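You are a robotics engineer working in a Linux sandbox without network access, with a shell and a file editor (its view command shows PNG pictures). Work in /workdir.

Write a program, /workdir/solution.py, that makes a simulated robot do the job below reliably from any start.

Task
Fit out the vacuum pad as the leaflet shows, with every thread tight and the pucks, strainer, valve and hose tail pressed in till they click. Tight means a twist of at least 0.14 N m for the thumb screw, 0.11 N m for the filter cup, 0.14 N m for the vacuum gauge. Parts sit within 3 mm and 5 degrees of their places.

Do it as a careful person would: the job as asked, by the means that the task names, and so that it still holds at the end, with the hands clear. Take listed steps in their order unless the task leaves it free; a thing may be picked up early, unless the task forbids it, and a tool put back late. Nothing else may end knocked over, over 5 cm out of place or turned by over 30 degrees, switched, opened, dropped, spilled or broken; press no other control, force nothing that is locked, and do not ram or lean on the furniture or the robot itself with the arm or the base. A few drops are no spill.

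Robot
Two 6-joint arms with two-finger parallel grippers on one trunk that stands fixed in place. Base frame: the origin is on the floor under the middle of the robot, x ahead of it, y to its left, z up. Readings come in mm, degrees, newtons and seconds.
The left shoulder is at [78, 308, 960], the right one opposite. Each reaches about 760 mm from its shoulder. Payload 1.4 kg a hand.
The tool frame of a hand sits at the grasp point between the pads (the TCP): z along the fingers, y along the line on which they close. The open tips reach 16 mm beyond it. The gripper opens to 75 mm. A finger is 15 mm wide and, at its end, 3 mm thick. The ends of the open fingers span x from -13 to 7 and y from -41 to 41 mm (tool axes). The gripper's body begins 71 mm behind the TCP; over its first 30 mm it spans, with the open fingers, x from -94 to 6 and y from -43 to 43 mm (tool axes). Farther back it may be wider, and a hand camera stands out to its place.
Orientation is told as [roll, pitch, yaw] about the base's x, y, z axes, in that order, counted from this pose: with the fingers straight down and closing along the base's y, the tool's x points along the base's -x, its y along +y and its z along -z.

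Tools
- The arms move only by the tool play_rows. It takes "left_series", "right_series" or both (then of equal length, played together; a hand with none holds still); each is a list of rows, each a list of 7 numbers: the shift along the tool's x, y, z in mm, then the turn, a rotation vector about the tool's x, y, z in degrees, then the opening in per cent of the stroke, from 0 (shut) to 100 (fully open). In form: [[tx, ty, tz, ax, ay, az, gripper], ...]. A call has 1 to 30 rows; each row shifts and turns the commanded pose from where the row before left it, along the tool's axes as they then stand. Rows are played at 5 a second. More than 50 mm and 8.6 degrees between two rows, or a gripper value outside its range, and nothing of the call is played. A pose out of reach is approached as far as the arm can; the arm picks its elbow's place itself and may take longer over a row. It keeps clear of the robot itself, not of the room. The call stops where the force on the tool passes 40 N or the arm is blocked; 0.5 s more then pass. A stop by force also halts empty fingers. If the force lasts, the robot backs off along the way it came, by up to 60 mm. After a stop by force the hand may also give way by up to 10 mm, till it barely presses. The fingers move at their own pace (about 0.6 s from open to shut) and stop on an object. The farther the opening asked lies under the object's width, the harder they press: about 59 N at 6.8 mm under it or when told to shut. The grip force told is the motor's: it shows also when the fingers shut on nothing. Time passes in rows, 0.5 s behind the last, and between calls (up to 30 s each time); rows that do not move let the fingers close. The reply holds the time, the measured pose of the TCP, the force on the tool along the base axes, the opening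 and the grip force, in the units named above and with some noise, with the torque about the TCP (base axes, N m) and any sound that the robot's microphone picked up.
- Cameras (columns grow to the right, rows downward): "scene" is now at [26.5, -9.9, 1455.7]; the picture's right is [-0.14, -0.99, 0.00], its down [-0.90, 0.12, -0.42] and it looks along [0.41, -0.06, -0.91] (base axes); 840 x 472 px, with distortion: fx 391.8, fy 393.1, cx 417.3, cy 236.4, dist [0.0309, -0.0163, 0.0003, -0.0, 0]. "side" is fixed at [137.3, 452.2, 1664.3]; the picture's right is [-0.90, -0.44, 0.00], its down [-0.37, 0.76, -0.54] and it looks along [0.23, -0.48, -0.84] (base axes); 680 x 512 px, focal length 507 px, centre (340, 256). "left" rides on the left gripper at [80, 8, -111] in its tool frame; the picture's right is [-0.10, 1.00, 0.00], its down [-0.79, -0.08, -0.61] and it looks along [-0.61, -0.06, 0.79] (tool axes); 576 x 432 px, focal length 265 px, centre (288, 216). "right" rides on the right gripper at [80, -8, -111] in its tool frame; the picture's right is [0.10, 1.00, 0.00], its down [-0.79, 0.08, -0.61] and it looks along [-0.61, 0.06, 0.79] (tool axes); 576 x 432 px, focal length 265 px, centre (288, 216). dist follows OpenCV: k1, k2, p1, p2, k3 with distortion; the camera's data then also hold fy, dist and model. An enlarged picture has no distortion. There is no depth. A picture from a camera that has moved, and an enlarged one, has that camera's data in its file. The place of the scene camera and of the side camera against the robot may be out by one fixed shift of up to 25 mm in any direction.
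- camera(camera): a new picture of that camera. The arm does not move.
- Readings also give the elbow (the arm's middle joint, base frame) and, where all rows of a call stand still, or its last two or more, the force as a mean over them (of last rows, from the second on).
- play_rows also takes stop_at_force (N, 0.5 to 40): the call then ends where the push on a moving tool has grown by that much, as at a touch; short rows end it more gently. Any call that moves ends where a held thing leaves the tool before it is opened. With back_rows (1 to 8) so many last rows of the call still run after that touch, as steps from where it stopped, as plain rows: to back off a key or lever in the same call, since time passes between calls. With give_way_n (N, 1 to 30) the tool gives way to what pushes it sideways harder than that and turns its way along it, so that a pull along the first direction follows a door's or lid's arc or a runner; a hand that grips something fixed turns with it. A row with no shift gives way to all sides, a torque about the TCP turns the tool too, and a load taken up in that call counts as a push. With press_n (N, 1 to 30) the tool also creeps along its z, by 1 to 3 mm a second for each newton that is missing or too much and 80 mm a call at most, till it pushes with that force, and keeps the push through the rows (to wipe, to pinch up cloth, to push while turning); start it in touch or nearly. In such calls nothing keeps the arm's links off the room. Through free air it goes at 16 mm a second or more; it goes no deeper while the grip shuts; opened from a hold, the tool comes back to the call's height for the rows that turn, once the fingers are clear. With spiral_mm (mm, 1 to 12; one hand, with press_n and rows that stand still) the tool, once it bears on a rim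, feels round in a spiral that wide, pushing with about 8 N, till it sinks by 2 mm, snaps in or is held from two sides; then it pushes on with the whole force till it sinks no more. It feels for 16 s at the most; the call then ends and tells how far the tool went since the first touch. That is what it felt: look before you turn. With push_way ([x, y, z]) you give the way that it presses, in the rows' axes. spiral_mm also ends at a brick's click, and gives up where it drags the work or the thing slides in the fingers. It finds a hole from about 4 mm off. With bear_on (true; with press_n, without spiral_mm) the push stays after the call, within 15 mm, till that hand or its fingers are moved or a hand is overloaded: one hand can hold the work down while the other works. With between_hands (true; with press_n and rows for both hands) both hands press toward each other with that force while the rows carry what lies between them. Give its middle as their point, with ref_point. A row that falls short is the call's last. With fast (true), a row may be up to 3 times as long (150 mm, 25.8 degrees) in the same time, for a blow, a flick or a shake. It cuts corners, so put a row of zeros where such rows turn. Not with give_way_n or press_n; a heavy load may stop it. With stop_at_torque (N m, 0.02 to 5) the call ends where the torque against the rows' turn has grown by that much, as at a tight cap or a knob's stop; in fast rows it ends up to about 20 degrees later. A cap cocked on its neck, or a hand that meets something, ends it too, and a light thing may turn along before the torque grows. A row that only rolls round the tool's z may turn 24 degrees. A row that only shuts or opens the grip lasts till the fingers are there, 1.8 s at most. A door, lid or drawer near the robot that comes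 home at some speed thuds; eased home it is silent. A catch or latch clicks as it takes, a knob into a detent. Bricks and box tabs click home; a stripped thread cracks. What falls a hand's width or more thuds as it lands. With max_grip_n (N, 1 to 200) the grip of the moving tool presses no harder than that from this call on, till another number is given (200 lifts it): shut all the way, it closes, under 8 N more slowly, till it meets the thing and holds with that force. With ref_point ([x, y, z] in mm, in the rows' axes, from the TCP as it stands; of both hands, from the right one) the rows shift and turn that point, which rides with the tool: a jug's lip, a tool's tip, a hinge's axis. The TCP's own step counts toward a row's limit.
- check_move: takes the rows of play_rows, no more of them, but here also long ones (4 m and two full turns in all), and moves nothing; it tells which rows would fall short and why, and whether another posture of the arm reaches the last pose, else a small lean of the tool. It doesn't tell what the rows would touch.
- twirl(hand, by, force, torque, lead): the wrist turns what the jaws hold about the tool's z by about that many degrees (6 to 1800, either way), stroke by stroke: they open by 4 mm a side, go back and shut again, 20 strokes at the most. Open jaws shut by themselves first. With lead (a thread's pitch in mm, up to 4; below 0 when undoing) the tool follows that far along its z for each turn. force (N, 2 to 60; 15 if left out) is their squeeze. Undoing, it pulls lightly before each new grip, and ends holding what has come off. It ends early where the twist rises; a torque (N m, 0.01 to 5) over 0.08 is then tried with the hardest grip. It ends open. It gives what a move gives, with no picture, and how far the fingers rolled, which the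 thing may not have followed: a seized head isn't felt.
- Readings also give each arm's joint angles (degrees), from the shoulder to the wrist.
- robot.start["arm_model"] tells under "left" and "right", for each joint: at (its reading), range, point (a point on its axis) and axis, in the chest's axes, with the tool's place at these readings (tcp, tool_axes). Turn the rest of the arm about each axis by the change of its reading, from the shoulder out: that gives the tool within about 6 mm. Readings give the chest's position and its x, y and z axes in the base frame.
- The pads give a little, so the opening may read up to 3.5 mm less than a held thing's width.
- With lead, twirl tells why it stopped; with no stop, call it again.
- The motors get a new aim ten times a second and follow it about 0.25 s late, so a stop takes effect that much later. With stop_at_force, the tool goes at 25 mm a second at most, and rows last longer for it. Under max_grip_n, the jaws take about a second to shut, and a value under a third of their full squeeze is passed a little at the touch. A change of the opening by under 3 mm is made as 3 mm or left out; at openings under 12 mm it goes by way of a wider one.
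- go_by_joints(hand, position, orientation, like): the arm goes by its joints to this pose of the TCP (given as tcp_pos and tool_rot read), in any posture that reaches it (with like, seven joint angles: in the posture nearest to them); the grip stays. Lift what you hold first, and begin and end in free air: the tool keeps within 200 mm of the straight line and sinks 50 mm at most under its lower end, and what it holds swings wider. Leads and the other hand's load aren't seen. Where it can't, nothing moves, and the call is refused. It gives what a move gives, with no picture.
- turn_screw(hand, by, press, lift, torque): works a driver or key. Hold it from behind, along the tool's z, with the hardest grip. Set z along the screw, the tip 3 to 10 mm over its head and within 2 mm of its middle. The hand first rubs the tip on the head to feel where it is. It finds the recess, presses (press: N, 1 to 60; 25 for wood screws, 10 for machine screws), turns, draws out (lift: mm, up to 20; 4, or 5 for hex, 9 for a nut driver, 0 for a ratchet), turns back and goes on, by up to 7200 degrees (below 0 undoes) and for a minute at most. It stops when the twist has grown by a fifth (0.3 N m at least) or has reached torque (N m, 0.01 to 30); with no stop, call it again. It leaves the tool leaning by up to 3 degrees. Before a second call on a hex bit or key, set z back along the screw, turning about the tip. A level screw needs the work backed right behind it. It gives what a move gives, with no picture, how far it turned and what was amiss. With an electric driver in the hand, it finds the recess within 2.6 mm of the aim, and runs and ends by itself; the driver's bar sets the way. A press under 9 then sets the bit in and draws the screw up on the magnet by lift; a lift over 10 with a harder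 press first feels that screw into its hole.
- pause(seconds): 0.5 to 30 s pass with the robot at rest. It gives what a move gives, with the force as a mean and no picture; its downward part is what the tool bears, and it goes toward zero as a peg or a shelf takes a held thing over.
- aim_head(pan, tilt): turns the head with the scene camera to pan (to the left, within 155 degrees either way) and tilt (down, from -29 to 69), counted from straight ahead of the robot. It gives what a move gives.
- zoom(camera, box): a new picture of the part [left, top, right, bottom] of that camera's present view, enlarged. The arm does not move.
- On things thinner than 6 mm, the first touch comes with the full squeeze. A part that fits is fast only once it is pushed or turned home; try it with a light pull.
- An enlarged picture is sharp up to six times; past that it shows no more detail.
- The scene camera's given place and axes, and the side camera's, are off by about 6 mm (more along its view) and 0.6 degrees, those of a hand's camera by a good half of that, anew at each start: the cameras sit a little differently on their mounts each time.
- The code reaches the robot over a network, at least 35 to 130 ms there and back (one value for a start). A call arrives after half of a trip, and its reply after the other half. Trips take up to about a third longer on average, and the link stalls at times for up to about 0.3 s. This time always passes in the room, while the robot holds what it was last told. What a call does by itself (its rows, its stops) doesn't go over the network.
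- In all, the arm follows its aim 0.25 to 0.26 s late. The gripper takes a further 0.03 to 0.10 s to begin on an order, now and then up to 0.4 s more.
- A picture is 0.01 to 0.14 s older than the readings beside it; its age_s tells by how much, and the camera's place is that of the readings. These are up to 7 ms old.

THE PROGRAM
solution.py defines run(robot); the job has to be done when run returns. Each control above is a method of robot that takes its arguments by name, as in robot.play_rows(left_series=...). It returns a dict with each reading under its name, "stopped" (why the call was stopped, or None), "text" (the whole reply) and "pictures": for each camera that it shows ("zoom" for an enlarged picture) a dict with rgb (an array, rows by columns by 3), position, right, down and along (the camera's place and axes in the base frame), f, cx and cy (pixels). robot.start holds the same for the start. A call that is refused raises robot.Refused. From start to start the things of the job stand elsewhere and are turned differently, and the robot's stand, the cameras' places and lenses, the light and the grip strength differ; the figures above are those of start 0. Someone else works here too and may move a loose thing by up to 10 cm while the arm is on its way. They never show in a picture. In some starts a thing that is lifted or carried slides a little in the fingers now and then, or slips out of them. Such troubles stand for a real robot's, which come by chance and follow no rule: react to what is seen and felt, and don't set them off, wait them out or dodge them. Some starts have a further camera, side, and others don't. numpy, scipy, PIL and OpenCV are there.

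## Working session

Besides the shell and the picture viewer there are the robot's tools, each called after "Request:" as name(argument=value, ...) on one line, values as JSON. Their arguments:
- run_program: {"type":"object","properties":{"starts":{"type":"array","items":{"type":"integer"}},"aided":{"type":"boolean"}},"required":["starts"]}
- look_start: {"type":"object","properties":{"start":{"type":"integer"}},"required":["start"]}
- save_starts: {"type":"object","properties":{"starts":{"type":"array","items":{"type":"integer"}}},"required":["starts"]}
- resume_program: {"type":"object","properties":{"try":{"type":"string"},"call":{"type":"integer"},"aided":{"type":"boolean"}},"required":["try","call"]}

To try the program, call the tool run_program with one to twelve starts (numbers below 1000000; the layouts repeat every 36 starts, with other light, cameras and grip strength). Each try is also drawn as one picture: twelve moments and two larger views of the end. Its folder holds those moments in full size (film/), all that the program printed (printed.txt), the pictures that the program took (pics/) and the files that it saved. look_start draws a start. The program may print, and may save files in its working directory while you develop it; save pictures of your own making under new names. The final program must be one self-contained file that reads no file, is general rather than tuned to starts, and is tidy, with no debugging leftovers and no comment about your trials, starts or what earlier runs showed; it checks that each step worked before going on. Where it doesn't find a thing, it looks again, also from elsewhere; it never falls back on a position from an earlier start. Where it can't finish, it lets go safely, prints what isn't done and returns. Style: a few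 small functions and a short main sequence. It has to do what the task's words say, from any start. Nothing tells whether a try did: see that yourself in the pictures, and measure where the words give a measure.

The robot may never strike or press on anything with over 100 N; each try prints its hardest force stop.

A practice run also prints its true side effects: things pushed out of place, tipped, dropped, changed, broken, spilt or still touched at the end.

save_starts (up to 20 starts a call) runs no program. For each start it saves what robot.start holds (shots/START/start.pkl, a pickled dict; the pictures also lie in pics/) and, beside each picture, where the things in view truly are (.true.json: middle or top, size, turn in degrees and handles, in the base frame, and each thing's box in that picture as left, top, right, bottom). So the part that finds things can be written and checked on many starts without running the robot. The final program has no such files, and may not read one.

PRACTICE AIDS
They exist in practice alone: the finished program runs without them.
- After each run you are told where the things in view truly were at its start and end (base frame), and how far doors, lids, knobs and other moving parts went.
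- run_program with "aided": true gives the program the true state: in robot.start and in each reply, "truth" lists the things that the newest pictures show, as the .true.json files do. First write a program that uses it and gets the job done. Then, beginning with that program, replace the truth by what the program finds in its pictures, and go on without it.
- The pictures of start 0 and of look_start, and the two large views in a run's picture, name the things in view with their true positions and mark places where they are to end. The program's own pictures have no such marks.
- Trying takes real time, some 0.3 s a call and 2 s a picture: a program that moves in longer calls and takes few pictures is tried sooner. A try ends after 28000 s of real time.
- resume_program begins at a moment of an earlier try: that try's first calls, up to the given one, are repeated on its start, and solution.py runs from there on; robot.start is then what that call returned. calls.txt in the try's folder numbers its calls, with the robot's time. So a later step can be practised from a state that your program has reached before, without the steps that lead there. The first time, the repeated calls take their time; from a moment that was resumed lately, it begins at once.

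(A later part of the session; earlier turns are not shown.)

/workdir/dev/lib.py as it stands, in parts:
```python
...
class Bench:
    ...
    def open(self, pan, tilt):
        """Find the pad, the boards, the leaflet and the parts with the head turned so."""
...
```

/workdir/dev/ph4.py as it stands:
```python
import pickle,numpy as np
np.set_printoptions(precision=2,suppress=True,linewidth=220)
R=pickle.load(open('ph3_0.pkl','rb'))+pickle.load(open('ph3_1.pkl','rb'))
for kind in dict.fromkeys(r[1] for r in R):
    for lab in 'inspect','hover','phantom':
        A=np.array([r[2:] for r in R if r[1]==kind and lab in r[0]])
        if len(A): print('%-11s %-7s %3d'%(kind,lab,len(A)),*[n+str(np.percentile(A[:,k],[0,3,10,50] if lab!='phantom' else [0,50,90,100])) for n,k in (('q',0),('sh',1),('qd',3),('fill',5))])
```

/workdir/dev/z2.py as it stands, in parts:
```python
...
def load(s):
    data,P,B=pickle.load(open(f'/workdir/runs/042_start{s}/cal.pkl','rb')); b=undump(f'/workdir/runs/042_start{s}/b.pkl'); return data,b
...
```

```bash
cd /workdir/dev; cat ph1.py; echo -----; cat ph2.py; echo ----; python3 ph4.py; cat ed.py; cat ex.py
```

```text
from ex import *
import sys,glob
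def maps_of(b,view):
    ground=[b.pad,*b.boards]; relief=Relief(ground+b.fitted,b.table)
    points=view.on_level(np.mgrid[:view.size[0],:view.size[1]].T,b.table+5)-b.centre
    free=(points[...,0]>5-TABLE_EDGE)&(points[...,0]<330)&(abs(points[...,1])<560)
    free&=~cover(view,[b.leaflet],5)&(cv2.erode(view.rgb.max(2),np.ones((9,9)))>0)
    maps=clue_maps(view,view.scale(view.on_level(view.size/2,b.table))); maps['whiter']*=~cover(view,[Thing('plate',b.pad.T)],2)
    return ground,relief,free,maps
out=[]
for f in sys.argv[2:]:
    b=undump('ck/%s.pkl'%f); view=b.view
    if b.fitted: continue
    ground,relief,free,maps=maps_of(b,view); tone=tones(view)
    for kind in ('long strip','short strip','gauge','cartridge','cup','screw','hose tail','fence'):
        part=PARTS[kind]; raw=sum(maps[n] for n in part.clues)
        ph=find_part(view,kind,raw*(free&~cover(view,b.loose,2)),ground,relief,b.loose,[])
        row=[]
        for t,true in [(t,1) for t in b.loose if t.kind==kind]+[(ph,0)]*(ph is not None):
            m=cover(view,[t],0); q=locate(view,kind,t.T[None],3,ground,(2,2),1).quality if true else t.quality
            out.append((f,kind,true,q,raw[m].mean(),np.median(tone[m][:,0]),t.middle()-b.pad.T[:3,3]))
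pickle.dump(out,open('ph1_%s.pkl'%sys.argv[1],'wb'))
-----
import pickle,numpy as np
np.set_printoptions(precision=2,suppress=True,linewidth=200)
R=pickle.load(open('ph1_a.pkl','rb'))+pickle.load(open('ph1_b.pkl','rb'))
for kind in dict.fromkeys(r[1] for r in R):
    for true in 1,0:
        A=np.array([r[3:6] for r in R if r[1]==kind and r[2]==true])
        if len(A): print(kind,true,len(A),'q',np.percentile(A[:,0],[0,10,50,90,100]),'fill',np.percentile(A[:,1],[0,10,50,90,100]),'bright',np.percentile(A[:,2],[0,50,100]))
    for w in 0,0.15,0.3,0.5:
        m=[min(r[3]+w*r[4] for r in R if r[1]==kind and r[2] and r[0]==f)-max([r[3]+w*r[4] for r in R if r[1]==kind and not r[2] and r[0]==f],default=0) for f in {r[0] for r in R if r[1]==kind and r[2]}]
        print('    w',w,np.sort(m)[:6])
print([(r[0],np.round(r[3:6],2),r[6].round()) for r in R if r[0]=='e38' and r[1]=='long strip'])
----
long strip  inspect 216 q[0.42 0.56 0.68 0.85] sh[1.66 4.27 4.48 6.25] qd[0.18 0.27 0.46 0.75] fill[0.29 0.39 0.52 0.88]
long strip  hover   205 q[0.23 0.48 0.7  0.83] sh[3.07 4.41 4.44 6.49] qd[0.15 0.24 0.42 0.56] fill[0.11 0.54 0.68 0.92]
long strip  phantom   8 q[0.39 0.48 0.64 0.66] sh[1.94 4.16 6.74 7.47] qd[0.15 0.25 0.35 0.39] fill[0.07 0.37 0.54 0.63]
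short strip inspect  96 q[0.78 0.79 0.82 0.87] sh[4.07 4.38 5.09 6.51] qd[0.61 0.68 0.72 0.78] fill[0.59 0.77 0.89 0.95]
short strip hover    95 q[0.07 0.68 0.81 0.86] sh[3.43 4.29 4.48 6.25] qd[0.06 0.52 0.64 0.79] fill[0.   0.75 0.89 0.96]
short strip phantom   8 q[0.34 0.5  0.78 0.78] sh[1.91 4.31 6.34 6.44] qd[0.17 0.24 0.31 0.35] fill[0.05 0.15 0.42 0.44]
gauge       inspect  32 q[0.49 0.49 0.53 0.62] sh[10.49 11.65 12.78 18.04] qd[0.1  0.1  0.5  0.59] fill[0.21 0.28 0.72 0.91]
gauge       hover    28 q[0.24 0.31 0.41 0.65] sh[ 6.41  9.29 13.13 18.51] qd[0.11 0.14 0.36 0.61] fill[0.16 0.22 0.82 0.92]
gauge       phantom   8 q[0.33 0.45 0.5  0.53] sh[ 3.82  9.44 13.38 13.41] qd[0.13 0.18 0.28 0.31] fill[0.15 0.37 0.58 0.6 ]
cartridge   inspect  32 q[0.57 0.62 0.66 0.81] sh[ 3.74  4.25  5.72 10.37] qd[0.46 0.55 0.58 0.76] fill[0.43 0.5  0.76 0.94]
cartridge   hover    33 q[0.46 0.47 0.52 0.77] sh[ 5.66  5.66  8.62 10.37] qd[0.42 0.44 0.49 0.71] fill[0.53 0.54 0.55 0.89]
cartridge   phantom   6 q[0.35 0.51 0.7  0.74] sh[3.89 7.55 8.12 8.32] qd[0.32 0.45 0.56 0.64] fill[0.29 0.82 1.   1.  ]
cup         inspect  38 q[0.33 0.43 0.55 0.71] sh[ 7.43 12.98 14.1  22.15] qd[0.27 0.3  0.41 0.67] fill[0.34 0.88 0.9  0.99]
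cup         hover    40 q[0.39 0.45 0.48 0.69] sh[13.96 14.34 14.4  26.08] qd[0.27 0.28 0.35 0.65] fill[0.77 0.8  0.86 0.98]
cup         phantom   8 q[0.34 0.51 0.62 0.67] sh[ 9.98 13.36 14.19 14.3 ] qd[0.26 0.37 0.45 0.48] fill[0.08 0.77 0.85 0.91]
screw       inspect  84 q[0.26 0.38 0.57 0.71] sh[0.58 4.97 6.   6.72] qd[0.26 0.32 0.48 0.66] fill[0.34 0.61 0.68 0.92]
screw       hover    69 q[0.28 0.54 0.62 0.72] sh[6.02 6.06 6.09 6.7 ] qd[0.15 0.4  0.56 0.66] fill[0.25 0.69 0.81 0.94]
screw       phantom   8 q[0.31 0.49 0.62 0.79] sh[0.54 3.36 5.3  6.89] qd[0.27 0.41 0.45 0.48] fill[0.1  0.37 0.7  0.72]
manifold    inspect  49 q[0.73 0.74 0.77 0.81] sh[11.6  11.91 12.29 14.13] qd[0.68 0.69 0.71 0.78] fill[0.75 0.75 0.82 0.89]
manifold    hover    47 q[0.68 0.7  0.72 0.78] sh[10.43 10.69 11.45 11.96] qd[0.59 0.6  0.62 0.7 ] fill[0.52 0.59 0.76 0.89]
puck        inspect 123 q[0.31 0.7  0.75 0.81] sh[6.44 7.5  7.98 9.67] qd[0.26 0.64 0.69 0.76] fill[0.   0.74 0.84 0.93]
puck        hover   115 q[0.31 0.69 0.73 0.81] sh[7.57 8.15 8.92 9.81] qd[0.17 0.63 0.69 0.77] fill[0.23 0.84 0.85 0.95]
strainer    inspect  43 q[0.3  0.65 0.76 0.82] sh[5.95 6.64 8.01 9.57] qd[0.2  0.61 0.71 0.79] fill[0.   0.79 0.85 0.9 ]
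strainer    hover    41 q[0.53 0.56 0.8  0.86] sh[8.1  8.37 9.81 9.88] qd[0.49 0.52 0.73 0.82] fill[0.65 0.7  0.93 0.94]
fence       inspect  22 q[0.77 0.77 0.79 0.85] sh[4.73 4.74 5.28 6.69] qd[0.47 0.56 0.7  0.76] fill[0.65 0.67 0.81 0.9 ]
fence       hover    29 q[0.54 0.56 0.59 0.74] sh[5.28 5.3  5.33 5.73] qd[0.2  0.32 0.38 0.56] fill[0.85 0.92 0.94 0.98]
valve       inspect  26 q[0.71 0.73 0.74 0.81] sh[6.17 6.7  7.11 7.31] qd[0.65 0.66 0.7  0.75] fill[0.73 0.78 0.85 0.86]
valve       hover    27 q[0.51 0.6  0.69 0.79] sh[6.1  6.64 7.15 7.48] qd[0.48 0.53 0.62 0.71] fill[0.73 0.81 0.86 0.88]
hose tail   inspect  63 q[0.55 0.59 0.64 0.71] sh[4.5  4.76 5.92 6.47] qd[0.41 0.44 0.5  0.62] fill[0.6  0.66 0.71 0.83]
hose tail   hover    44 q[0.33 0.49 0.56 0.72] sh[6.22 6.43 6.49 6.79] qd[0.3  0.45 0.48 0.66] fill[0.39 0.63 0.66 0.82]
import sys
def sub(f,a,b,n=1):
    p='/workdir/src/'+[x for x in __import__('os').listdir('/workdir/src') if x.startswith(f)][0]; s=open(p).read()
    assert s.count(a)==n,(f,s.count(a),a[:70]); open(p,'w').write(s.replace(a,b))
def between(f,a,z,b):
    p='/workdir/src/'+[x for x in __import__('os').listdir('/workdir/src') if x.startswith(f)][0]; s=open(p).read()
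    assert s.count(a)==1,(f,s.count(a),a[:70]); i=s.index(a); j=s.index(z,i+len(a)) if z else len(s); open(p,'w').write(s[:i]+b+s[j:])
import sys,time,os,traceback,copy; sys.path.insert(0,'/workdir/dev')
import lib
from lib import *
from dbg import *
np.set_printoptions(precision=1,suppress=True,linewidth=200)
def start_no(): return int(os.getcwd().split('start')[-1].split('_')[0])
NS=[0]
def slim(v):
    v=copy.copy(v); v.rgb=v.rgb.astype(np.float16); return v
def true_note(kind):
    t=TRUTH[0]
    if not t: return
    t=t['things'] if isinstance(t,dict) else t
    pad=[x for x in t if x['name']=='vacuum pad']
    if not pad: return
    P=pose(pad[0]['centre'])@turn(Z,pad[0]['yaw']+90)@pose([-14,48,19])
    for x in t:
        p=carry(inv(P),np.array(x['centre']))
        if all(w in x['name'] for w in kind.split()) and abs(p[0]-14)<125 and abs(p[1]+48)<140: note('   TRUE',kind,p,x['yaw']-pad[0]['yaw'],x['tilt'])
def _shot(label,view,things,others=(),crop=None,thing=None,head=None):
    if label=='measure' and things[-1].kind!='puck': true_note(things[-1].kind)
    NS[0]+=1; os.makedirs('sh',exist_ok=True); name='sh/%03d_%s'%(NS[0],label.replace(' ','_')); note('   #%d'%NS[0],label)
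    cv2.imwrite(name+'.jpg',overlay(view,things,others,crop=crop,up=1 if crop is None else 400)[...,::-1])
    if label!='survey': pickle.dump(dict(view=slim(view),things=[(t.kind,t.T) for t in things],others=[(t.kind,t.T,[k for k in FINGERS if FINGERS[k] is t.shape]) for t in others],thing=thing and (thing.kind,thing.T)),open(name+'.pkl','wb'))
def load_shot(f):
    d=pickle.load(open(f,'rb')); v=d['view']; v.rgb=v.rgb.astype(np.float32)
    return v,[Thing(*t) for t in d['things']],[Thing(k,T,FINGERS[w[0]] if w else None) for k,T,w in d['others']],d['thing'] and Thing(*d['thing'])
def safe(f):
    def run(robot):
        LOG[0]=open('log.txt','w'); SHOT[0]=_shot; t0=time.process_time()
        try: f(Log(robot,False))
        except Exception as e:
            m=('ERR',repr(e),[(x.lineno,x.name) for x in traceback.extract_tb(e.__traceback__)[1:]]); print(*m); note(*m)
        print('cpu',round(time.process_time()-t0))
    return run
def dump(b,path):
    R=b.link.robot; b.link.robot=None; vs=b.view,b.overview; b.view,b.overview=map(slim,vs)
    pickle.dump(b,open(path,'wb')); b.link.robot=R; b.view,b.overview=vs
    if R: note('checkpoint',path,'call',R.n)
def undump(path,robot=None):
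    b=pickle.load(open(path,'rb'))
    for v in b.view,b.overview: v.rgb=v.rgb.astype(np.float32)
    for t in b.things(): t.shape=SHAPES[t.kind]
    b.__dict__.setdefault('doubted',[]); b.failures=b.misses=0; b.bounds=b.centre+[[40-TABLE_EDGE,-520,-99],[300,520,99]]
    for t in b.things(): t.__dict__.setdefault('threaded',False)
    b.link.robot=robot
    if robot and 'left_tcp_pos' in robot.start: b.link.reply=robot.start
    return b
def begin(robot):
    b=get_ready(robot); shot('survey',b.view,b.things(b.leaflet)); return b
def prepare(b):
    note('===== clear'); r=persist(b,clear_way); note('===== draw'); print('prep',r,persist(b,draw_near,tries=3),round(b.link.reply['time']),end='; ')
def jobs(b,which=None,tries=6,stop=False):
    if not hasattr(b,'seats'): b.seats=leaflet_steps()
    for k,seat in enumerate(b.seats):
        if which is not None and k not in which: continue
        t=b.link.reply['time']; note('=====',k,seat.kind,t); r=persist(b,fit_part,seat,tries=tries); print(k,seat.kind[:5],'FAIL %s'%r if r else 'ok',b.failures or '',round(b.link.reply['time']-t),end='; ')
        if r and (stop or k==0): return
def grab(b,kind,key=lambda t:t.middle()[0]):
    t=b.link.reply['time']; note('===== grab',kind,t)
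    r=persist(b,lambda b: clear_away(b,[max((x for x in b.loose if x.kind==kind),key=key)]),tries=6); print('grab',kind,r or 'ok',b.failures,round(b.link.reply['time']-t),end='; ')
def whole(b,seats=None):
    b.seats=seats=seats or leaflet_steps()
    r=fit_all(b,seats[:12]) or fit_all(b,seats)
    print('RESULT',r,[s.kind for s in seats if not s.done],round(b.link.reply['time']),end='; ')
    persist(b,stand_back,tries=3)
def watch(log,names=('peck_in','let_go','poke','lift')):
    """after the calls made by these functions, look whether strips or pad have jumped"""
    last=[None]; inner=log.r
    class W:
        start=inner.start; Refused=inner.Refused
        def __getattr__(s,n):
            def f(**k):
                r=getattr(inner,n)(**k)
                st=[(x.name,x.lineno) for x in traceback.extract_stack() if x.filename.endswith('lib.py')]
                if log.on and (n=='go_by_joints' or n=='play_rows' and any(a in names for a,_ in st)):
                    t=inner.camera(camera='scene')['truth']; t=t['things'] if isinstance(t,dict) else t
                    now=np.array([[*x['centre'],x['tilt']] for x in t if 'strip' in x['name'] or x['name']=='vacuum pad'],float)
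                    if last[0] is not None and now.shape==last[0].shape and abs(now-last[0]).max()>1.5:
                        note('JOLT',r['time'],st[-6:-2],(now-last[0]).astype(int).tolist(),r['right_ft_force'])
                    last[0]=now
                return r
            return f
    log.r=W(); log.on=False

def strips_truth(b,label):
    t=b.link.robot.camera(camera='scene')['truth']; t=t['things'] if isinstance(t,dict) else t
    pad=[x for x in t if x['name']=='vacuum pad'][0]; P=pose(pad['centre'])@turn(Z,pad['yaw']+90)@pose([-14,48,19])
    out=[(carry(inv(P),np.array(x['centre'])).round(0).tolist(),x['tilt']) for x in t if 'strip' in x['name']]
    note('TRUTH',label,out); print(label,[o[0][2] for o in out],end='; ')
def nudge(b,seat,way,dist):
    place=seat.pose(b); hand,tools=fingertip(b,carry(place,np.array([[20,-11*way,3.5],[20,(dist-9)*way,3.5]])),b.relief(seat.thing),10)
    b.use(hand); hand.travel(pose(35*Z)@tools[0],b.relief(),0); hand.settle(tools[0]); hand.line(tools[1],2,rest=2); note('nudged',hand.reading('ft_force')); hand.line(pose(40*Z)@hand.pose(),5); hand.grip(50)
def spill(b,seat,where):
    thing=seat.thing; b.fitted.remove(thing); b.loose.append(thing)
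    try:
        hand=take(b,thing,b.route(seat.kind,seat.goal(b),thing))
        hand.line(b.pad.T@where@inv(b.pad.T)@hover(hand.source,45),10); hand.line(b.pad.T@where@inv(b.pad.T)@hover(hand.source,17),10); let_go(hand)
    finally:
        if thing in b.loose: b.loose.remove(thing)
        b.fitted.append(thing); thing.T=seat.pose(b)
def sabotage(b,label,f,*a):
    note('===== sabotage',label); t=b.link.reply['time']
    try: f(b,*a)
    except Trouble as e: print('sab failed',e,end='; '); note('sab failed',e); b.upset=True
    persist(b,stand_back,tries=2); strips_truth(b,label); r=fit_all(b,b.seats); persist(b,stand_back,tries=2); strips_truth(b,'-> %s %d'%(r,b.link.reply['time']-t))
def wedge(b,seat,roll):
    thing=seat.thing; b.fitted.remove(thing); b.loose.append(thing)
    try:
        hand=take(b,thing,b.route(seat.kind,seat.goal(b),thing))
        place=seat.pose(b); spin=min(HALF_TURNS,key=lambda S:norm(gap(place@S,thing.T)[3:]))
        at=lambda z: place@pose([0,-0.5*np.sign(roll),z])@turn(X,roll)@spin@inv(hand.hold)
        hand.line(at(25),10,4); hand.settle(at(8)); hand.line(at(3),1.5,push=-3*Z,rest=2); let_go(hand)
    finally:
        if thing in b.loose: b.loose.remove(thing)
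        b.fitted.append(thing); thing.T=seat.pose(b)
def sab(b,seats,label,f,*a):
    note('===== sabotage',label); t=b.link.reply['time']
    try: f(b,*a)
    except Trouble as e: print('sab failed',e,end='; '); note('sab failed',e); b.upset=True
    persist(b,stand_back,tries=2); r=fit_all(b,seats); print(label,'->',r,round(b.link.reply['time']-t))

def monitor(log,b):
    """after every move, a close picture of the plate and the truth"""
    inner=log.r; os.makedirs('mon',exist_ok=True); f=open('mon.txt','w'); last=[None]; k=[0]
    px=b.head.project(b.pad.T[:3,3]); w=190; h=int(w*b.head.size[1]/b.head.size[0]); box=[int(px[0]-w/2),int(px[1]-h/2)]; box+=[box[0]+w,box[1]+h]
    class W:
        start=inner.start; Refused=inner.Refused
        def __getattr__(s,n):
            def g(**kw):
                r=getattr(inner,n)(**kw)
                st=[x.name for x in traceback.extract_stack() if x.filename.endswith(('lib.py','solution.py')) and x.name not in ('call','play','persist','run','<lambda>')]
                if n in ('play_rows','go_by_joints','pause') and not (n=='play_rows' and 'travel' in st) and not 'take' in st:
                    z=inner.zoom(camera='scene',box=box); t=z['truth']; t=t['things'] if isinstance(t,dict) else t; k[0]+=1
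                    cv2.imwrite('mon/%04d.jpg'%k[0],z['pictures']['zoom']['rgb'][...,::-1],[1,92])
                    now={}
                    for x in t:
                        if 'strip' in x['name'] or x['name']=='vacuum pad': now.setdefault(x['name'][:4],[]).append([int(v) for v in (*x['centre'],x['yaw'],x['tilt'])])
                    ch=''
                    if last[0]:
                        for q in now:
                            if len(now[q])==len(last[0].get(q,[])) and now[q]!=last[0][q]: ch+=' %s%s'%(q,(np.array(now[q])-last[0][q]).tolist())
                    last[0]=now
                    print(k[0],r['time'],'>'.join(st[-4:]),r['left_ft_force'],r['right_ft_force'],'thud' if 'thud' in r['text'] else '','CHANGE'+ch if ch else '',file=f,flush=True)
                return r
            return g
    log.r=W()
```

```bash
cd /workdir; cat src/b_shapes.py; cat src/f_plan.py
```

```text
# ---------------------------------------------------------------- shapes of the things

def box(material, xs, ys, zs):
    return material, np.array(list(itertools.product(xs, ys, zs)), float)


def lathe(material, profile, at=np.eye(4), sides=32):
    """A convex piece turned about z from a profile of (radius, height) pairs."""
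    around = turn(Z, np.arange(sides) * 360 / sides)[:, :3, 0]
    return material, carry(at, np.vstack([r * around + z * Z for r, z in profile]))


def drum(material, radius, low, high, chamfer=0.0, **options):
    profile = [(radius - chamfer, low), (radius, low + chamfer), (radius, high - chamfer), (radius - chamfer, high)]
    return lathe(material, sorted(set(profile)), **options)


def hole(material, x, y, z, radius):
    """A round mark on a level face; it runs clockwise, as the material lies outside."""
    return material, np.array([x, y, z]) + radius * turn(Z, np.arange(20) * -18)[:, :3, 0]


def frame(material, x, y, z, way):
    """A rectangular mark on a level face, with the material inside (way 1) or outside (way -1)."""
    return material, np.array([[x, y, z], [-x, y, z], [-x, -y, z], [x, -y, z]], float)[::way]


def skin(corners, spacing):
    """Points spread over the surface of a convex piece."""
    points = []
    for triangle in corners[ConvexHull(corners).simplices]:
        n = int(norm(triangle - np.roll(triangle, 1, 0), axis=1).max() / spacing) + 1
        points += [np.array([i, j, n - i - j]) / n @ triangle for i in range(n + 1) for j in range(n + 1 - i)]
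    points = np.vstack([corners, points])
    return points[np.unique(np.rint(points / spacing * 1.3), axis=0, return_index=True)[1]]


class Shape:
    """A rigid body made of convex pieces, with samples along its edges and marks."""

    def __init__(self, pieces, marks=(), spacing=1.5):
        self.pieces, self.planes, edges = pieces, [], []
        for material, corners in pieces:
            hull = ConvexHull(corners)
            self.planes.append(np.unique(hull.equations.round(5), axis=0))
            for face, others in enumerate(hull.neighbors):
                for k, other in enumerate(others):
                    a, b = hull.equations[[face, other], :3]
                    if face < other and a @ b < 0.9999:
                        edges.append((material, *corners[np.delete(hull.simplices[face], k)], a, b, a + b))
        for material, line in marks:
            edges += [(material, p, q, Z, Z, np.cross(q - p, Z)) for p, q in zip(line, np.roll(line, -1, 0))]
        material, start, end, face_a, face_b, outward = (np.array(column) for column in zip(*edges))
        length = norm(end - start, axis=1)
        count = np.ceil(length / spacing).astype(int)
        edge, part = np.repeat(np.arange(len(count)), count), np.concatenate([(np.arange(n) + 0.5) / n for n in count])
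        self.points = start[edge] + (end - start)[edge] * part[:, None]
        self.material, self.length = material[edge], (length / count)[edge]
        self.tangent, self.outward = unit(end - start)[edge], unit(outward)[edge]
        self.face_a, self.face_b = face_a[edge], face_b[edge]
        bend = (self.face_a * self.face_b).sum(1)
        self.drawn = (bend < 0.3) | (bend > 0.9999)
        self.rim = ~self.drawn & (bend < 0.75) & (np.maximum(abs(self.face_a[:, 2]), abs(self.face_b[:, 2])) > 0.99)
        self.holes = np.reshape([line.mean(0) for _, line in marks if len(line) > 4], (-1, 3))
        self.corners = np.vstack([corners for _, corners in pieces])
        self.middle = (self.corners.min(0) + self.corners.max(0)) / 2
        self.radius = norm(self.corners - self.middle, axis=1).max()
        self.skin = np.vstack([skin(corners, 5 * spacing) for _, corners in pieces])

    def blocks(self, points, eye):
        """Which of the points this shape hides from the eye (both in its own frame)."""
        hidden, ray = np.zeros(len(points), bool), eye - points
        for (material, _), planes in zip(self.pieces, self.planes):
            if material != "clear":
                height, climb = points @ planes[:, :3].T + planes[:, 3] + 0.06, ray @ planes[:, :3].T
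                cross = -height / np.where(climb == 0, 1e-9, climb)
                hidden |= np.where(climb < 0, cross, 0).max(1, initial=0) < np.where(climb < 0, 0.7, cross).min(1)
        return hidden


class Thing:
    def __init__(self, kind, T, shape=None):
        self.kind, self.T, self.shape = kind, T, shape or SHAPES[kind]
        self.score = self.quality = self.shown = 0  # how well it matched a picture, and how much of its outline showed
        self.threaded = False  # whether it has been turned into a thread

    def middle(self):
        return carry(self.T, self.shape.middle)

    def holds(self, point, margin):
        """Whether a point lies within a margin of the box around the thing."""
        return (abs(carry(inv(self.T), point) - self.shape.middle) < np.ptp(self.shape.corners, axis=0) / 2 + margin).all()

    def hides(self, points, eye):
        back = inv(self.T)
        return self.shape.blocks(carry(back, points), carry(back, eye))

    def outline(self, eye, others=(), rims=False):
        """Indices of the edge samples that show from the eye, with or without the soft rims of round faces."""
        shape, own_eye = self.shape, carry(inv(self.T), eye)
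        a, b = (((own_eye - shape.points) * face).sum(1) > 0 for face in (shape.face_a, shape.face_b))
        index = np.flatnonzero((a != b) | (a & b & shape.drawn) | (rims & shape.rim & (a & b | (shape.material == "clear"))))
        index = index[~shape.blocks(shape.points[index], own_eye)]
        for other in others:
            index = index[~other.hides(carry(self.T, shape.points[index]), eye)]
        return index


PUCK_HOLES = list(itertools.product((38, -38), (27, -27)))
BOARD = box("pine", (-140, 140), (-115, 115), (0, 18))
PLATE = box("metal", (-89.3, 89.3), (-74.7, 74.7), (-17, 0))
SIDEWAYS = pose([0, 0, 8.5]) @ turn(X, -90)
SHAPES = {
    "pad": Shape([PLATE, box("wood", (-106, 134), (-183, 87), (-37, -17))],
                 [frame("metal", 81.6, 66.6, 0, -1), frame("metal", 68.4, 53.4, 0, 1), hole("metal", 0, 0, 0, 6)]
                 + [hole("metal", x, y, 0, 3.3) for x, y in PUCK_HOLES]
                 + [hole("wood", 114, y, -17, 4.5) for y in (-50, 50)]
                 + [hole("wood", x, -145, -17, 3) for x in (-40, 40)], spacing=3),
    "plate": Shape([PLATE], spacing=8),
    "left board": Shape([BOARD], [hole("pine", -110, y, 18, 3.6) for y in (75, 25, -25, -75)]
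                        + [hole("pine", x, -90, 18, 4.6) for x in (-20, 80)], spacing=4),
    "right board": Shape([BOARD, drum("beech", 3.5, 18, 29, at=pose([-11, 81, 0]), sides=8)],
                         [hole("pine", -110, y, 18, r) for y, r in ((80, 4.6), (25, 6.2), (-30, 3.3), (-85, 3.3))]
                         + [hole("pine", x, 80, 18, 4.6) for x in (-60, 100)], spacing=4),
    "leaflet": Shape([("paper", carry(turn(Y, 29), box("paper", (0, 2), (-217, 217), (0, 302))[1])),
                      box("paper", (15, 190), (-217, 217), (0, 3))], spacing=8),
    "manifold": Shape([box("metal", (-82, 82), (-18, 18), (0, 24)), box("metal", (-55, 55), (-48, -18), (0, 6)),
                       drum("brass", 14, 24, 30, 0.8, at=pose(-28 * X)), drum("brass", 3.5, 30, 41, 0.8, at=pose(-28 * X)),
                       drum("brass", 7, 18, 34, at=SIDEWAYS, sides=6), drum("brass", 2.5, 34, 46, 0.6, at=SIDEWAYS)],
                      [hole("metal", x, 0, 24, 4.6) for x in (-67, 22, 66.5)] + [hole("metal", x, -36, 6, 3.8) for x in (-40, 40)],
                      spacing=2.5),
    "screw": Shape([drum("black", 11, 20, 32, 0.8), drum("black", 6.5, 0, 20), drum("steel", 2.5, -14, 0, 0.6)]),
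    "puck": Shape([drum("blue", 10, 0, 8, 0.8), drum("blue", 3, -9, 0, 0.6)]),
    "strainer": Shape([drum("bronze", 9.5, 0, 8, 0.8), drum("bronze", 5.5, -8, 0, 0.6)]),
    "long strip": Shape([box("black", (-81, 81), (-5.7, 5.7), (-6.1, 6.1))], spacing=2),
    "short strip": Shape([box("black", (-53, 53), (-5.7, 5.7), (-6.1, 6.1))], spacing=2),
    "fence": Shape([box("beech", (-70, 70), (-7.6, 7.6), (0, 35.6))]
                   + [drum("beech", 4, -12, 0, 0.6, at=pose(x * X)) for x in (-50, 50)], spacing=2),
    "cartridge": Shape([drum("cream", 9, 0, 24, 0.5)], [hole("cream", 0, 0, 24, 4)]),
    "cup": Shape([drum("clear", 18, 0, 36.8, 0.5), drum("clear", 18, 36.8, 40, 0.5)]),
    "gauge": Shape([drum("black", 21, 11, 30, 1.8), drum("brass", 7, 0, 11, sides=6), drum("brass", 4, -11, 0, 0.6)],
                   [hole("black", 0, 0, 30, 19.2), ("paper", hole("paper", 0, 0, 30, 19.2)[1][::-1])]),
    "hose tail": Shape([drum("brass", 7.5, 0, 14, 0.8), drum("brass", 4.2, 14, 32.5, 0.8), drum("brass", 4, -11, 0, 0.6)]),
    "valve": Shape([drum("red", 10, 18, 28, 1.2), drum("brass", 8, 0, 18, 0.6), drum("brass", 4, -11, 0, 0.6)]),
}

# how many there are, what gives them away, the size of such a patch, the quality of a sure match, tilts at which they lie
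Part = collections.namedtuple("Part", "count clues patch sure rests")
PARTS = {
    "manifold": Part(1, ["brass"], 14, 0.62, []),
    "fence": Part(1, ["beech"], 30, 0.72, []),
    "puck": Part(4, ["blue"], 10, 0.7, [51, 90]),
    "valve": Part(1, ["red"], 8, 0.55, [80, 90]),
    "long strip": Part(2, ["black"], 10, 0.8, []),
    "short strip": Part(2, ["black"], 10, 0.76, []),
    "gauge": Part(1, ["whiter", "black"], 30, 0.52, [54, 90]),
    "screw": Part(2, ["black"], 14, 0.62, [78, 90]),
    "strainer": Part(1, ["bronze"], 10, 0.72, [64, 90]),
    "hose tail": Part(1, ["brass"], 8, 0.62, [75, 90, 105]),
    "cartridge": Part(1, ["whiter"], 12, 0.6, [90]),
    "cup": Part(1, ["greener"], 30, 0.5, [90]),
}
WEIGHTS = {"manifold": 4.6}  # newtons

FINGER = [(16, -6, 3), (-12, -32, 7), (-42, -60, 17), (-58, -103, 22), (-71, -103, 22)]  # z, back edge, thickness


def finger_pieces(way, swell):
    rings = [box("dark", (back - swell, 6 + swell), (-way * swell / 2, way * (thick + swell)), (z,))[1] for z, back, thick in FINGER]
    return [("dark", np.vstack(pair)) for pair in zip(rings, rings[1:])]


FINGERS = {way: Shape(finger_pieces(way, 1.2), spacing=20) for way in (1, -1)}
PALM = [box("dark", (-102, 8), (-45, 45), (-121, -65)), box("dark", (-81, -7), (-38, 38), (-206, -109)),
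        box("dark", (0, 105), (-27, 27), (-148, -100))]
FINGER_SKIN = np.vstack([skin(corners + [0, 0, extra], spacing)
                         for (_, corners), spacing, extra in zip(finger_pieces(1, 0), (6, 14, 18, 24), (0.7, 2, 5, 5))])
PALM_SKIN = np.vstack([skin(corners, spacing) for (_, corners), spacing in zip(PALM, (20, 36, 20))])


def hand_skin(*widths):
    """Points on a hand with its fingers at these widths, in the tool's frame."""
    return np.vstack([PALM_SKIN] + [(FINGER_SKIN + width / 2 * Y) * [1, way, 1] for width in widths for way in (1, -1)])


class Relief:
    """The height of the things over every square millimetre, also grown sideways by some margins."""

    CORNER, SIZE, MARGINS = np.array([0, -800]), np.array([1000, 1600]), (0, 1, 2, 4, 7)

    def __init__(self, things, table):
        self.table, height = table, np.full(self.SIZE, table, np.float32)
        height[:165] = 905  # the robot's stand
        self.holes = np.vstack([carry(thing.T, thing.shape.holes) for thing in things])
        self.midline = np.mean([thing.T[1, 3] for thing in things if "board" in thing.kind])
        for thing in things:
            for (_, corners), planes in zip(thing.shape.pieces, thing.shape.planes):
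                corners = carry(thing.T, corners)[:, :2] - self.CORNER
                (x0, y0), (x1, y1) = np.clip([corners.min(0), corners.max(0) + 1], 0, self.SIZE).astype(int)
                planes = planes @ inv(thing.T)
                cells = np.mgrid[x0:x1, y0:y1].transpose(1, 2, 0) + self.CORNER
                rising = planes[:, 2] > -1e-3
                levels = -(cells @ planes[:, :2].T + planes[:, 3]) / np.where(rising, planes[:, 2].clip(1e-3), planes[:, 2])
                top, bottom = levels[..., rising].min(-1), levels[..., ~rising].max(-1)
                if thing.kind == "pad":
                    x, y, z = np.moveaxis(carry(inv(thing.T), np.dstack([cells, top])), -1, 0)
                    top -= 5 * (z > -1) * (abs(np.maximum(abs(x) - 75, abs(y) - 60)) < 6.6)  # the groove
                height[x0:x1, y0:y1] = np.maximum(height[x0:x1, y0:y1], np.where(top > bottom, top, 0))
        discs = [cv2.getStructuringElement(cv2.MORPH_ELLIPSE, (2 * r + 1,) * 2) for r in self.MARGINS]
        self.heights = np.stack([cv2.dilate(height, disc) for disc in discs], -1)
        self.floor = cv2.erode(height, discs[2])

    def cells(self, points):
        return tuple(np.moveaxis(np.clip(np.rint(points[..., :2]).astype(int) - self.CORNER, 0, self.SIZE - 1), -1, 0))

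    def under(self, points):
        return self.heights[self.cells(points)]

    def depth(self, points):
        """How deep points lie in the things, not counting those that just graze a side."""
        return self.floor[self.cells(points)] - points[..., 2]

    def rest(self, thing):
        """The pose in which a thing comes to rest when it is let down from about its present one."""
        T, points = thing.T, thing.shape.points[::2]
        if T[2, 2] > 0.9 and points[:, 2].min() < -8:
            near_hole = norm(carry(T, points)[:, None, :2] - self.holes[:, :2], axis=2).min(1) < 9
            points = points[(points[:, 2] > -0.1) | ~near_hole]
        for reach in 4, 2, 0.7, 0.3:
            tilts = np.mgrid[-3:4, -3:4, :1].reshape(3, -1).T * reach
            poses = about(carry(T, thing.shape.middle), turn(tilts)) @ T
            lifts = self.depth(carry(poses, points)).max(1)
            best = (lifts + 0.04 * norm(tilts, axis=1)).argmin()
            T = pose(lifts[best] * Z) @ poses[best]
        return T

    def sink(self, poses, points, eye):
        """The poses, each moved along the eye's line of sight to the lowest place that is free for its points."""
        placed = carry(poses, points)
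        rays = placed.mean(1) - eye
        heights = self.table + np.array([0, 6, 12, 18, 20, 28, 37, 50])[:, None] - placed[..., 2].min(1)
        shifts = rays * (heights / rays[:, 2])[..., None]
        buried = (self.depth(placed + shifts[:, :, None]) > 1.5).mean(-1)
        return pose(shifts[np.maximum(buried, 0.06).argmin(0), np.arange(len(poses))]) @ poses

    def bears(self, poses, points):
        """Whether, in each pose, the points rest on something on all sides of their middle."""
        placed = carry(poses, points)
        touching = placed[..., 2] < self.under(placed)[..., 3] + 4
        spans = (placed - placed.mean(1, keepdims=True)) @ turn(Z, np.arange(0, 360, 30))[:, :3, 0].T
        return ((spans > -8) & touching[..., None]).any(1).all(1)

    def room(self, poses, points):
        """For each pose, how many of the margins a hand's points keep; 0 is a collision.

        Behind the fingers the points lie far apart, so there they need the widest margin."""
        kept = []
        for chunk in np.array_split(poses, len(poses) // 300 + 1):
            placed = carry(chunk, points)
            clear = (placed[..., 2:] > self.under(placed)) & (abs(placed[..., 1:2] - self.midline) < 600)  # a wall may stand beyond
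            kept.append((clear.all(1) & clear[:, points[:, 2] < -35, -1:].all(1)).sum(1))
        return np.concatenate(kept)


# ---------------------------------------------------------------- choosing grasps

HOVER = 45  # how far above a grasp the hand arrives and leaves
RESTAGE = 10  # the cost of setting a part down to take it anew, on the scale of the costs below
ROOM_COSTS = np.array([np.inf, 9, 5, 2.5, 1, 0])
SPINS, HALF_TURNS = turn(Z, np.arange(0, 360, 15)), turn(np.vstack([np.zeros(3), Z, X, Y]), 180)
ROUND = {  # heights and widths at which the fingers may close on the round parts, the best first
    "puck": [(4, 20), (-6, 6)], "strainer": [(4, 19), (-5, 11)], "screw": [(26, 22), (8, 13)], "gauge": [(21, 42)],
    "hose tail": [(7, 15), (25, 8.4)], "valve": [(23, 20), (8, 16)], "cartridge": [(17, 18)], "cup": [(28, 36)],
}
Grasp = collections.namedtuple("Grasp", "cost effort hand tool width opening")
Push = collections.namedtuple("Push", "cost hand tool shift")
Grips = collections.namedtuple("Grips", "T width cost")  # tool poses in a part's frame


def symmetries(kind):
    if kind == "cartridge":
        return np.vstack([SPINS, SPINS @ about(12 * Z, turn(X, 180))])
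    return SPINS if kind in ROUND else HALF_TURNS[:{"manifold": 1, "fence": 2}.get(kind, 4)]


def waists(kind):
    """Where the fingers may close on a part: a frame whose y is their way, the width, a cost, the pitches about y."""
    shape, around, above = SHAPES[kind], np.arange(-180, 180, 10), np.arange(-50, 51, 10)
    if kind in ROUND:
        return ([(pose(height * Z), width, rank, around) for rank, (height, width) in enumerate(ROUND[kind])]
                + [(T, np.ptp(shape.corners[:, 2]), 5, [90]) for T in pose(shape.middle) @ turn(X, [90, -90])])
    if kind == "manifold":
        return [(pose([x, 0, 18]) @ T, 36, abs(x) / 15, above) for x in (-32, -20, 18, 30) for T in HALF_TURNS[:2]]
    if kind == "fence":
        return [(pose([x, 0, 27]), 16, abs(x) / 20, above) for x in range(-50, 51, 25)]
    places = shape.radius * np.array([-0.6, -0.3, 0, 0.3, 0.6])
    return [(pose(x * X) @ turn(X, roll) @ pose(height * Z), width, abs(x) / 15, above)
            for x in places for roll, width, height in ((0, 12, 3.5), (90, 13, 5.5))]


@functools.cache
def grips_for(kind):
    """The grips on a part in which the fingers touch nothing of it but the waist."""
    found, profile = [], np.array(FINGER[::-1]).T
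    for (frame, width, cost, pitches), (depth, risk), aside in itertools.product(
            waists(kind), ((2, 3), (4, 1), (7, 0.2), (11, 0)), (-3, 0, 3)):
        for T in frame @ turn(Y, pitches) @ pose(axes=DOWN) @ pose([aside, 0, depth - 16]):
            x, y, z = carry(inv(T), SHAPES[kind].skin).T
            if not ((z < 18) & (x < 8) & (x > np.interp(z, *profile[:2]) - 2) & (abs(y) > width / 2 + 0.5)).any():
                found.append((T, width, cost + risk + abs(aside) / 3))
    return Grips(*map(np.array, zip(*found)))


def hover(tools, height=HOVER):
    """Tool poses drawn back upward in the plane of the fingers."""
    across = tools[..., :3, 1]
    return pose(height * unit(Z - across * across[..., 2:])) @ tools


def tool_costs(hand, tools, widths, relief):
    """How awkward each tool pose is with the fingers at these widths; infinite where it can't be taken."""
    margin = np.minimum(hand.reach(tools)[1], hand.reach(hover(tools))[1] + 2)
    points, fine = hand_skin(*widths), np.flatnonzero(margin > 1)
    fine = fine[relief.room(tools[fine], points[ConvexHull(points).vertices[::2]]) > 0]
    costs = np.full(len(tools), np.inf)
    costs[fine] = ROOM_COSTS[relief.room(tools[fine], points)] + 14 / (margin[fine] + 1)
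    for setback in hand.setbacks:
        costs[fine] += 4 * np.exp(-(norm(tools[fine, :3, 3] - setback[:3, 3], axis=1) / 60) ** 2
                                  - (norm(tools[fine, :3, :3] - setback[:3, :3], axis=(1, 2)) / 0.6) ** 2)
    return costs + (angle_between(tools[:, :3, 2], -Z) / 25) ** 2


def ways(hand, kind, grips, places, relief, slack, slant=0.36):
    """For each place of a part and each grip, the cost and the tool pose of the best way to have it there.

    The fingers open by slack, and their way may be out of level by slant."""
    held = symmetries(kind)[:, None] @ grips.T
    rise = np.tensordot(places[:, 2, :3], held[..., :3, 1:3], (1, 2))
    place, spin, grip = np.nonzero((abs(rise[..., 0]) < slant) & (rise[..., 1] < -0.3) & np.isfinite(grips.cost))
    costs = np.full(rise.shape[:3], np.inf)
    for width in np.unique(grips.width[grip]):
        index = tuple(column[grips.width[grip] == width] for column in (place, spin, grip))
        tools = places[index[0]] @ held[index[1:]]
        costs[index] = tool_costs(hand, tools, (width, width + slack), relief) + 8 * abs(tools[:, 2, 1])
    return costs.min(1), lambda place, grip: places[place] @ held[costs[place, :, grip].argmin(), grip]


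def squared(thing):
    """A part's pose as level fingers will have it; they roll a strip onto its nearest face."""
    roll = np.degrees(np.arctan2(*thing.T[2, 1:3]))
    return thing.T @ turn(X, (45 - (roll + 45) % 90) * ("strip" in thing.kind))


def levelled(thing):
    """The same, and a round part is spun about its axis until its y is level."""
    if thing.kind not in ROUND:
        return squared(thing)
    x, y, z = thing.T[:3, 2]
    return pose(thing.T[:3, 3]) @ turn(Z, np.degrees(np.arctan2(y, x))) @ turn(Y, np.degrees(np.arccos(min(z, 1))))


def lay_downs(kind):
    """Ways to set a part down: its attitude as the fingers open, the one it comes to rest in, and how far that is."""
    if "strip" in kind:
        return [(turn(X, roll), turn(X, rest), abs(roll - rest)) for roll, rest in ((0, 0), (30, 0), (-30, 0), (90, 90))]
    if kind not in ROUND:
        return [(np.eye(4), np.eye(4), 0)]
    rests = PARTS[kind].rests + [0] * (kind in ("cartridge", "cup"))
    return [(turn(Y, tilt), turn(Y, rest), abs(tilt - rest)) for rest in rests for tilt in {0, rest, rest + 12}]


TIP_SIDES = np.array([side for z, half, back in ((14, 3.3, -8), (7, 4.3, -14), (-6, 6.1, -26)) for side in (
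    ([0, 0.99, 0.14], [0, half, z]), ([0, -0.99, 0.14], [0, -half, z]), (X, [6, 0, z]), ([-0.73, 0, 0.68], [back, 0, z]))])


def behind(thing, heading, random, count=2500):
    """Tool poses with a side of the shut fingers just behind a part, to push it along the heading, and how ill each does."""
    attitudes = turn(random.normal(0, 38, (count, 3)) * [1, 1, 0]) @ turn(Z, random.uniform(0, 360, count)) @ pose(axes=DOWN)
    normals, spots = np.moveaxis(TIP_SIDES[random.integers(len(TIP_SIDES), size=count)], 1, 0)
    x, y, z = carry(attitudes, normals[:, None])[:, 0].T
    askew = random.uniform(-20, 20, count)
    attitudes = turn(Z, np.degrees(np.arctan2(heading[1], heading[0]) - np.arctan2(y, x)) + askew) @ attitudes
    points = carry(thing.T, thing.shape.skin) - thing.middle()
    points = points[abs(points @ np.cross(Z, heading)) < 6]
    ahead = carry(attitudes, normals[:, None])[:, 0] @ points.T
    weights = np.exp(ahead.min(1, keepdims=True) - ahead)
    touch = thing.middle() + weights @ points / weights.sum(1, keepdims=True)
    fine = (z < 0.2) & (z > -0.93) & (attitudes[:, 2, 2] < -0.25)
    return (pose(touch - 7 * heading) @ attitudes @ pose(-spots))[fine], (4 * z ** 2 + (askew / 15) ** 2 + (spots[:, 2] > 10))[fine]


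class Route:
    """The ways of a part to its goal, straight or by way of a free spot where it is taken anew."""

    def __init__(self, hands, kind, goal, relief, spots):
        self.hands, self.kind, self.goal, self.relief, self.spots = hands, kind, goal, relief, spots

    def straight(self, hand, grips):
        """For each grip the cost of ending at the goal, and a function that gives the tool pose there."""
        if self.goal is None:
            return np.full(len(grips.T), np.inf), None
        costs, tool = ways(hand, self.kind, grips, self.goal[None], self.relief, 7, 0.1)
        slant = angle_between(grips.T[:, :3, 2], -Z)
        grazing = angle_between(grips.T[:, :3, :3] @ hand.mount[:3, 3], Z) * (self.kind not in ("cartridge", "long strip", "short strip"))
        costs = costs[0] + (np.minimum(slant, 180 - slant) / 22) ** 2 + (np.maximum(grazing - 60, 0) / 12) ** 2
        return costs, lambda grip: tool(0, grip)

    def stops(self):
        """Poses in which the part may be set down, those it then rests in, and the cost of going on from there."""
        shape, grips, downs, rests, costs = SHAPES[self.kind], grips_for(self.kind), [], [], []
        moves = (pose(self.spots)[:, None] @ turn(Z, np.arange(0, 360, 30))).reshape(-1, 4, 4)
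        for *attitude, fall in lay_downs(self.kind):
            down, rest = (moves @ pose(-carry(T, shape.middle) * [1, 1, 0] - carry(T, shape.corners)[:, 2].min() * Z) @ T
                          for T in attitude)
            ground = self.relief.under(carry(rest, shape.skin)) - moves[:, None, 2, 3:]
            flat = (ground[..., -1].max(1) < 2) & ((ground[..., 0] > -2).mean(1) > 0.8)
            clearance = 1 + fall / 10 * ("strip" in self.kind)
            downs.append(pose(clearance * Z) @ down[flat]), rests.append(rest[flat]), costs.append(np.full(flat.sum(), fall / 6))
        downs, rests, costs = map(np.concatenate, (downs, rests, costs))
        unique, index = np.unique(rests.round(3), axis=0, return_inverse=True)
        onward = 3 * RESTAGE + angle_between(unique[:, :3, 2], Z) / 8 + norm(abs(unique[:, :2, 3]) - [370, 300], axis=1) / 40
        for hand in self.hands:
            ending = grips.cost + self.straight(hand, grips)[0]
            best = np.argsort(ending)[:90]
            wanted = Grips(grips.T[best], grips.width[best], ending[best])
            onward = np.minimum(onward, (ways(hand, self.kind, wanted, unique, self.relief, 12)[0] + wanted.cost).min(1))
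        return downs, rests, RESTAGE + costs + onward[index.ravel()]

    def by_stop(self, hand, grips):
        """For each grip the cost of the way by a stop, and a function that gives the tool pose and the rest there."""
        downs, rests, onward = self.stops
        costs, tool = ways(hand, self.kind, grips, downs, self.relief, 7, 0.9 if "strip" in self.kind else 0.36)
        costs = costs + onward[:, None]
        return costs.min(0, initial=np.inf), lambda grip: (tool(costs[:, grip].argmin(), grip), rests[costs[:, grip].argmin()])

    def grasp(self, thing, relief, random):
        """The best way to take a part up: its cost, the hand, the tool pose, the width and the opening; or None."""
        grips, place, starts = grips_for(self.kind), levelled(thing)[None], []
        for hand, slack in itertools.product(self.hands, (16, 7)):
            costs, tool = ways(hand, self.kind, grips, place, relief, slack)
            starts.append((hand, slack, costs[0] + grips.cost + 20 / slack + random.uniform(0, 0.6, len(grips.T)), tool))
        onward = {hand: self.straight(hand, grips)[0] for hand in self.hands}
        least = {hand: np.min([costs for other, _, costs, _ in starts if other is hand], 0) for hand in self.hands}
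        direct = min((least[hand] + onward[hand]).min() for hand in self.hands)
        for hand in self.hands:
            if least[hand].min() + RESTAGE + 8 < direct:
                best = np.argsort(least[hand] + 100 * np.maximum(least[hand] - least[hand].min() - 14, 0))[:120]
                wanted = Grips(grips.T[best], grips.width[best], least[hand][best])
                onward[hand][best] = np.minimum(onward[hand][best], self.by_stop(hand, wanted)[0])
        hand, slack, costs, tool = min(starts, key=lambda start: (start[2] + onward[start[0]]).min())
        grip = (costs + onward[hand]).argmin()
        cost, width = costs[grip] + onward[hand][grip], grips.width[grip]
        return Grasp(cost, costs[grip], hand, tool(0, grip), width, width + slack) if np.isfinite(cost) else None

    def prospects(self, thing, shifts):
        """Roughly what it would cost to take a part, were it moved by each of the shifts."""
        grips = grips_for(self.kind)
        some = Grips(*(column[::len(grips.T) // 130 + 1] for column in grips))
        places = pose(shifts) @ levelled(thing)
        costs = [40 + abs(norm((thing.middle() + shifts - arm_base(hand.side))[:, :2], axis=1) - 370) / 4 for hand in self.hands]
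        for hand in self.hands:
            onward = some.cost + np.minimum(self.straight(hand, some)[0], RESTAGE)
            costs.append((ways(hand, self.kind, some, places, self.relief, 16)[0] + onward).min(1))
        return np.min(costs, 0)

    def push(self, thing, relief, bounds, random):
        """The best way to shove a part over level ground, within bounds, to where it is easier to take; or None."""
        points, middle = carry(thing.T, thing.shape.skin), thing.middle()
        shifts = SPINS[:, None, :3, 0] * np.arange(5, 221, 5)[:, None]
        free = self.relief.depth(points + shifts[:, :, None]).max(-1) < max(self.relief.depth(points).max(), 0) + 1.5
        free &= abs(self.relief.under(middle + shifts)[..., 0] - self.relief.under(middle)[0]) < 7
        free &= ((middle + shifts >= np.minimum(bounds[0], middle)) & (middle + shifts <= np.maximum(bounds[1], middle))).all(-1)
        shifts, free = shifts[:, 3::4], free.cumprod(1)[:, 3::4] > 0
        hopes, best = np.full(free.shape, np.inf), Push(np.inf, None, None, None)
        hopes[free] = self.prospects(thing, shifts[free]) + norm(shifts[free], axis=1) / 30
        for k in np.argsort(hopes.min(1)):
            if hopes[k].min() + 1 > best.cost:
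                break
            tools, flaws = behind(thing, unit(shifts[k, 0]), random)
            for hand in self.hands:
                costs = tool_costs(hand, tools, [0], relief)
                for shift, hope in zip(shifts[k, free[k]], hopes[k]):
                    fine = np.isfinite(costs)
                    costs[fine] = np.maximum(costs[fine], tool_costs(hand, pose(shift) @ tools[fine], [0], self.relief))
                    pick = (costs + flaws).argmin()
                    if hope + (costs + flaws)[pick] / 2 < best.cost:
                        best = Push(hope + (costs + flaws)[pick] / 2, hand, tools[pick], shift)
        return best if best.hand else None
```

```bash
cd /workdir/dev; cat > ph5.py <<'E'
import pickle,numpy as np,cv2
R=pickle.load(open('ph3_0.pkl','rb'))+pickle.load(open('ph3_1.pkl','rb'))
L=[r for r in R if 'inspect' in r[0] and r[5]<0.5 and r[2]>{"gauge":0.45,"long strip":0.68,"short strip":0.68}.get(r[1],0.56)-0.12]
L.sort(key=lambda r:(r[1],r[5]))
ims=[]
for r in L:
    im=cv2.imread(r[0].replace('.pkl','.jpg'))
    print(r[0][8:],r[1],np.round([r[2],r[5],r[7]],2))
    if im is None: continue
    im=cv2.resize(im,(300,225)); cv2.putText(im,'%s %.2f %.2f %.2f'%(r[1][:6],r[2],r[5],r[7]),(2,14),0,0.5,(0,0,255),2); cv2.putText(im,r[0][8:20],(2,220),0,0.45,(0,0,255),1); ims.append(im)
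while len(ims)%6: ims.append(ims[0]*0)
cv2.imwrite('../pics/m.png',np.vstack([np.hstack(ims[i:i+6]) for i in range(0,len(ims),6)]))
E
python3 ph5.py
```

```text
069_start37/sh/015_inspect.pkl cartridge [0.57 0.46 1.  ]
069_start37/sh/079_inspect.pkl cup [0.57 0.27 0.91]
047_start9/sh/103_inspect.pkl cup [0.6  0.36 0.99]
069_start37/sh/072_inspect.pkl cup [0.46 0.43 0.96]
069_start37/sh/076_inspect.pkl cup [0.66 0.44 0.96]
069_start37/sh/053_inspect.pkl cup [0.67 0.47 0.92]
069_start37/sh/068_inspect.pkl cup [0.59 0.48 0.91]
069_start37/sh/061_inspect.pkl cup [0.61 0.48 0.9 ]
069_start37/sh/065_inspect.pkl cup [0.55 0.48 0.88]
069_start37/sh/058_inspect.pkl cup [0.54 0.5  0.92]
039_start5/sh/066_inspect.pkl fence [0.78 0.47 0.96]
070_start36/sh/015_inspect.pkl gauge [0.49 0.1  0.21]
070_start36/sh/008_inspect.pkl gauge [0.49 0.1  0.29]
049_start10/sh/191_inspect.pkl gauge [0.53 0.49 0.84]
051_start20/sh/108_inspect.pkl gauge [0.52 0.5  0.85]
046_start5/sh/006_inspect.pkl hose tail [0.58 0.41 0.71]
047_start9/sh/121_inspect.pkl hose tail [0.59 0.42 0.7 ]
046_start5/sh/002_inspect.pkl hose tail [0.55 0.45 0.7 ]
046_start6/sh/008_inspect.pkl hose tail [0.61 0.46 0.6 ]
046_start5/sh/004_inspect.pkl hose tail [0.61 0.48 0.89]
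049_start10/sh/201_inspect.pkl hose tail [0.64 0.5  0.69]
049_start0/sh/099_inspect.pkl long strip [0.59 0.18 0.38]
049_start0/sh/104_inspect.pkl long strip [0.62 0.21 0.41]
049_start0/sh/090_inspect.pkl long strip [0.57 0.22 0.73]
059_start12/sh/015_inspect.pkl long strip [0.57 0.25 0.41]
049_start0/sh/096_inspect.pkl long strip [0.6  0.27 0.4 ]
051_start20/sh/140_inspect.pkl long strip [0.57 0.28 0.4 ]
049_start0/sh/093_inspect.pkl long strip [0.6  0.28 0.41]
049_start0/sh/087_inspect.pkl long strip [0.7  0.29 0.37]
051_start20/sh/142_inspect.pkl long strip [0.57 0.29 0.39]
039_start5/sh/060_inspect.pkl long strip [0.82 0.31 0.95]
059_start12/sh/011_inspect.pkl long strip [0.68 0.32 0.43]
051_start18/sh/081_inspect.pkl long strip [0.75 0.33 0.67]
059_start12/sh/013_inspect.pkl long strip [0.69 0.34 0.44]
039_start17/sh/067_inspect.pkl long strip [0.66 0.36 0.57]
039_start5/sh/029_inspect.pkl long strip [0.79 0.38 0.87]
057_start25/sh/080_inspect.pkl long strip [0.78 0.44 0.77]
051_start18/sh/148_inspect.pkl long strip [0.79 0.45 0.96]
057_start25/sh/083_inspect.pkl long strip [0.82 0.47 0.73]
034_start8/sh/023_inspect.pkl screw [0.53 0.34 1.  ]
032_start4/sh/018_inspect.pkl screw [0.5  0.35 0.86]
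049_start10/sh/012_inspect.pkl screw [0.47 0.44 0.64]
049_start10/sh/021_inspect.pkl screw [0.55 0.44 0.84]
059_start13/sh/007_inspect.pkl screw [0.52 0.48 0.76]
051_start20/sh/009_inspect.pkl screw [0.65 0.48 0.93]
```

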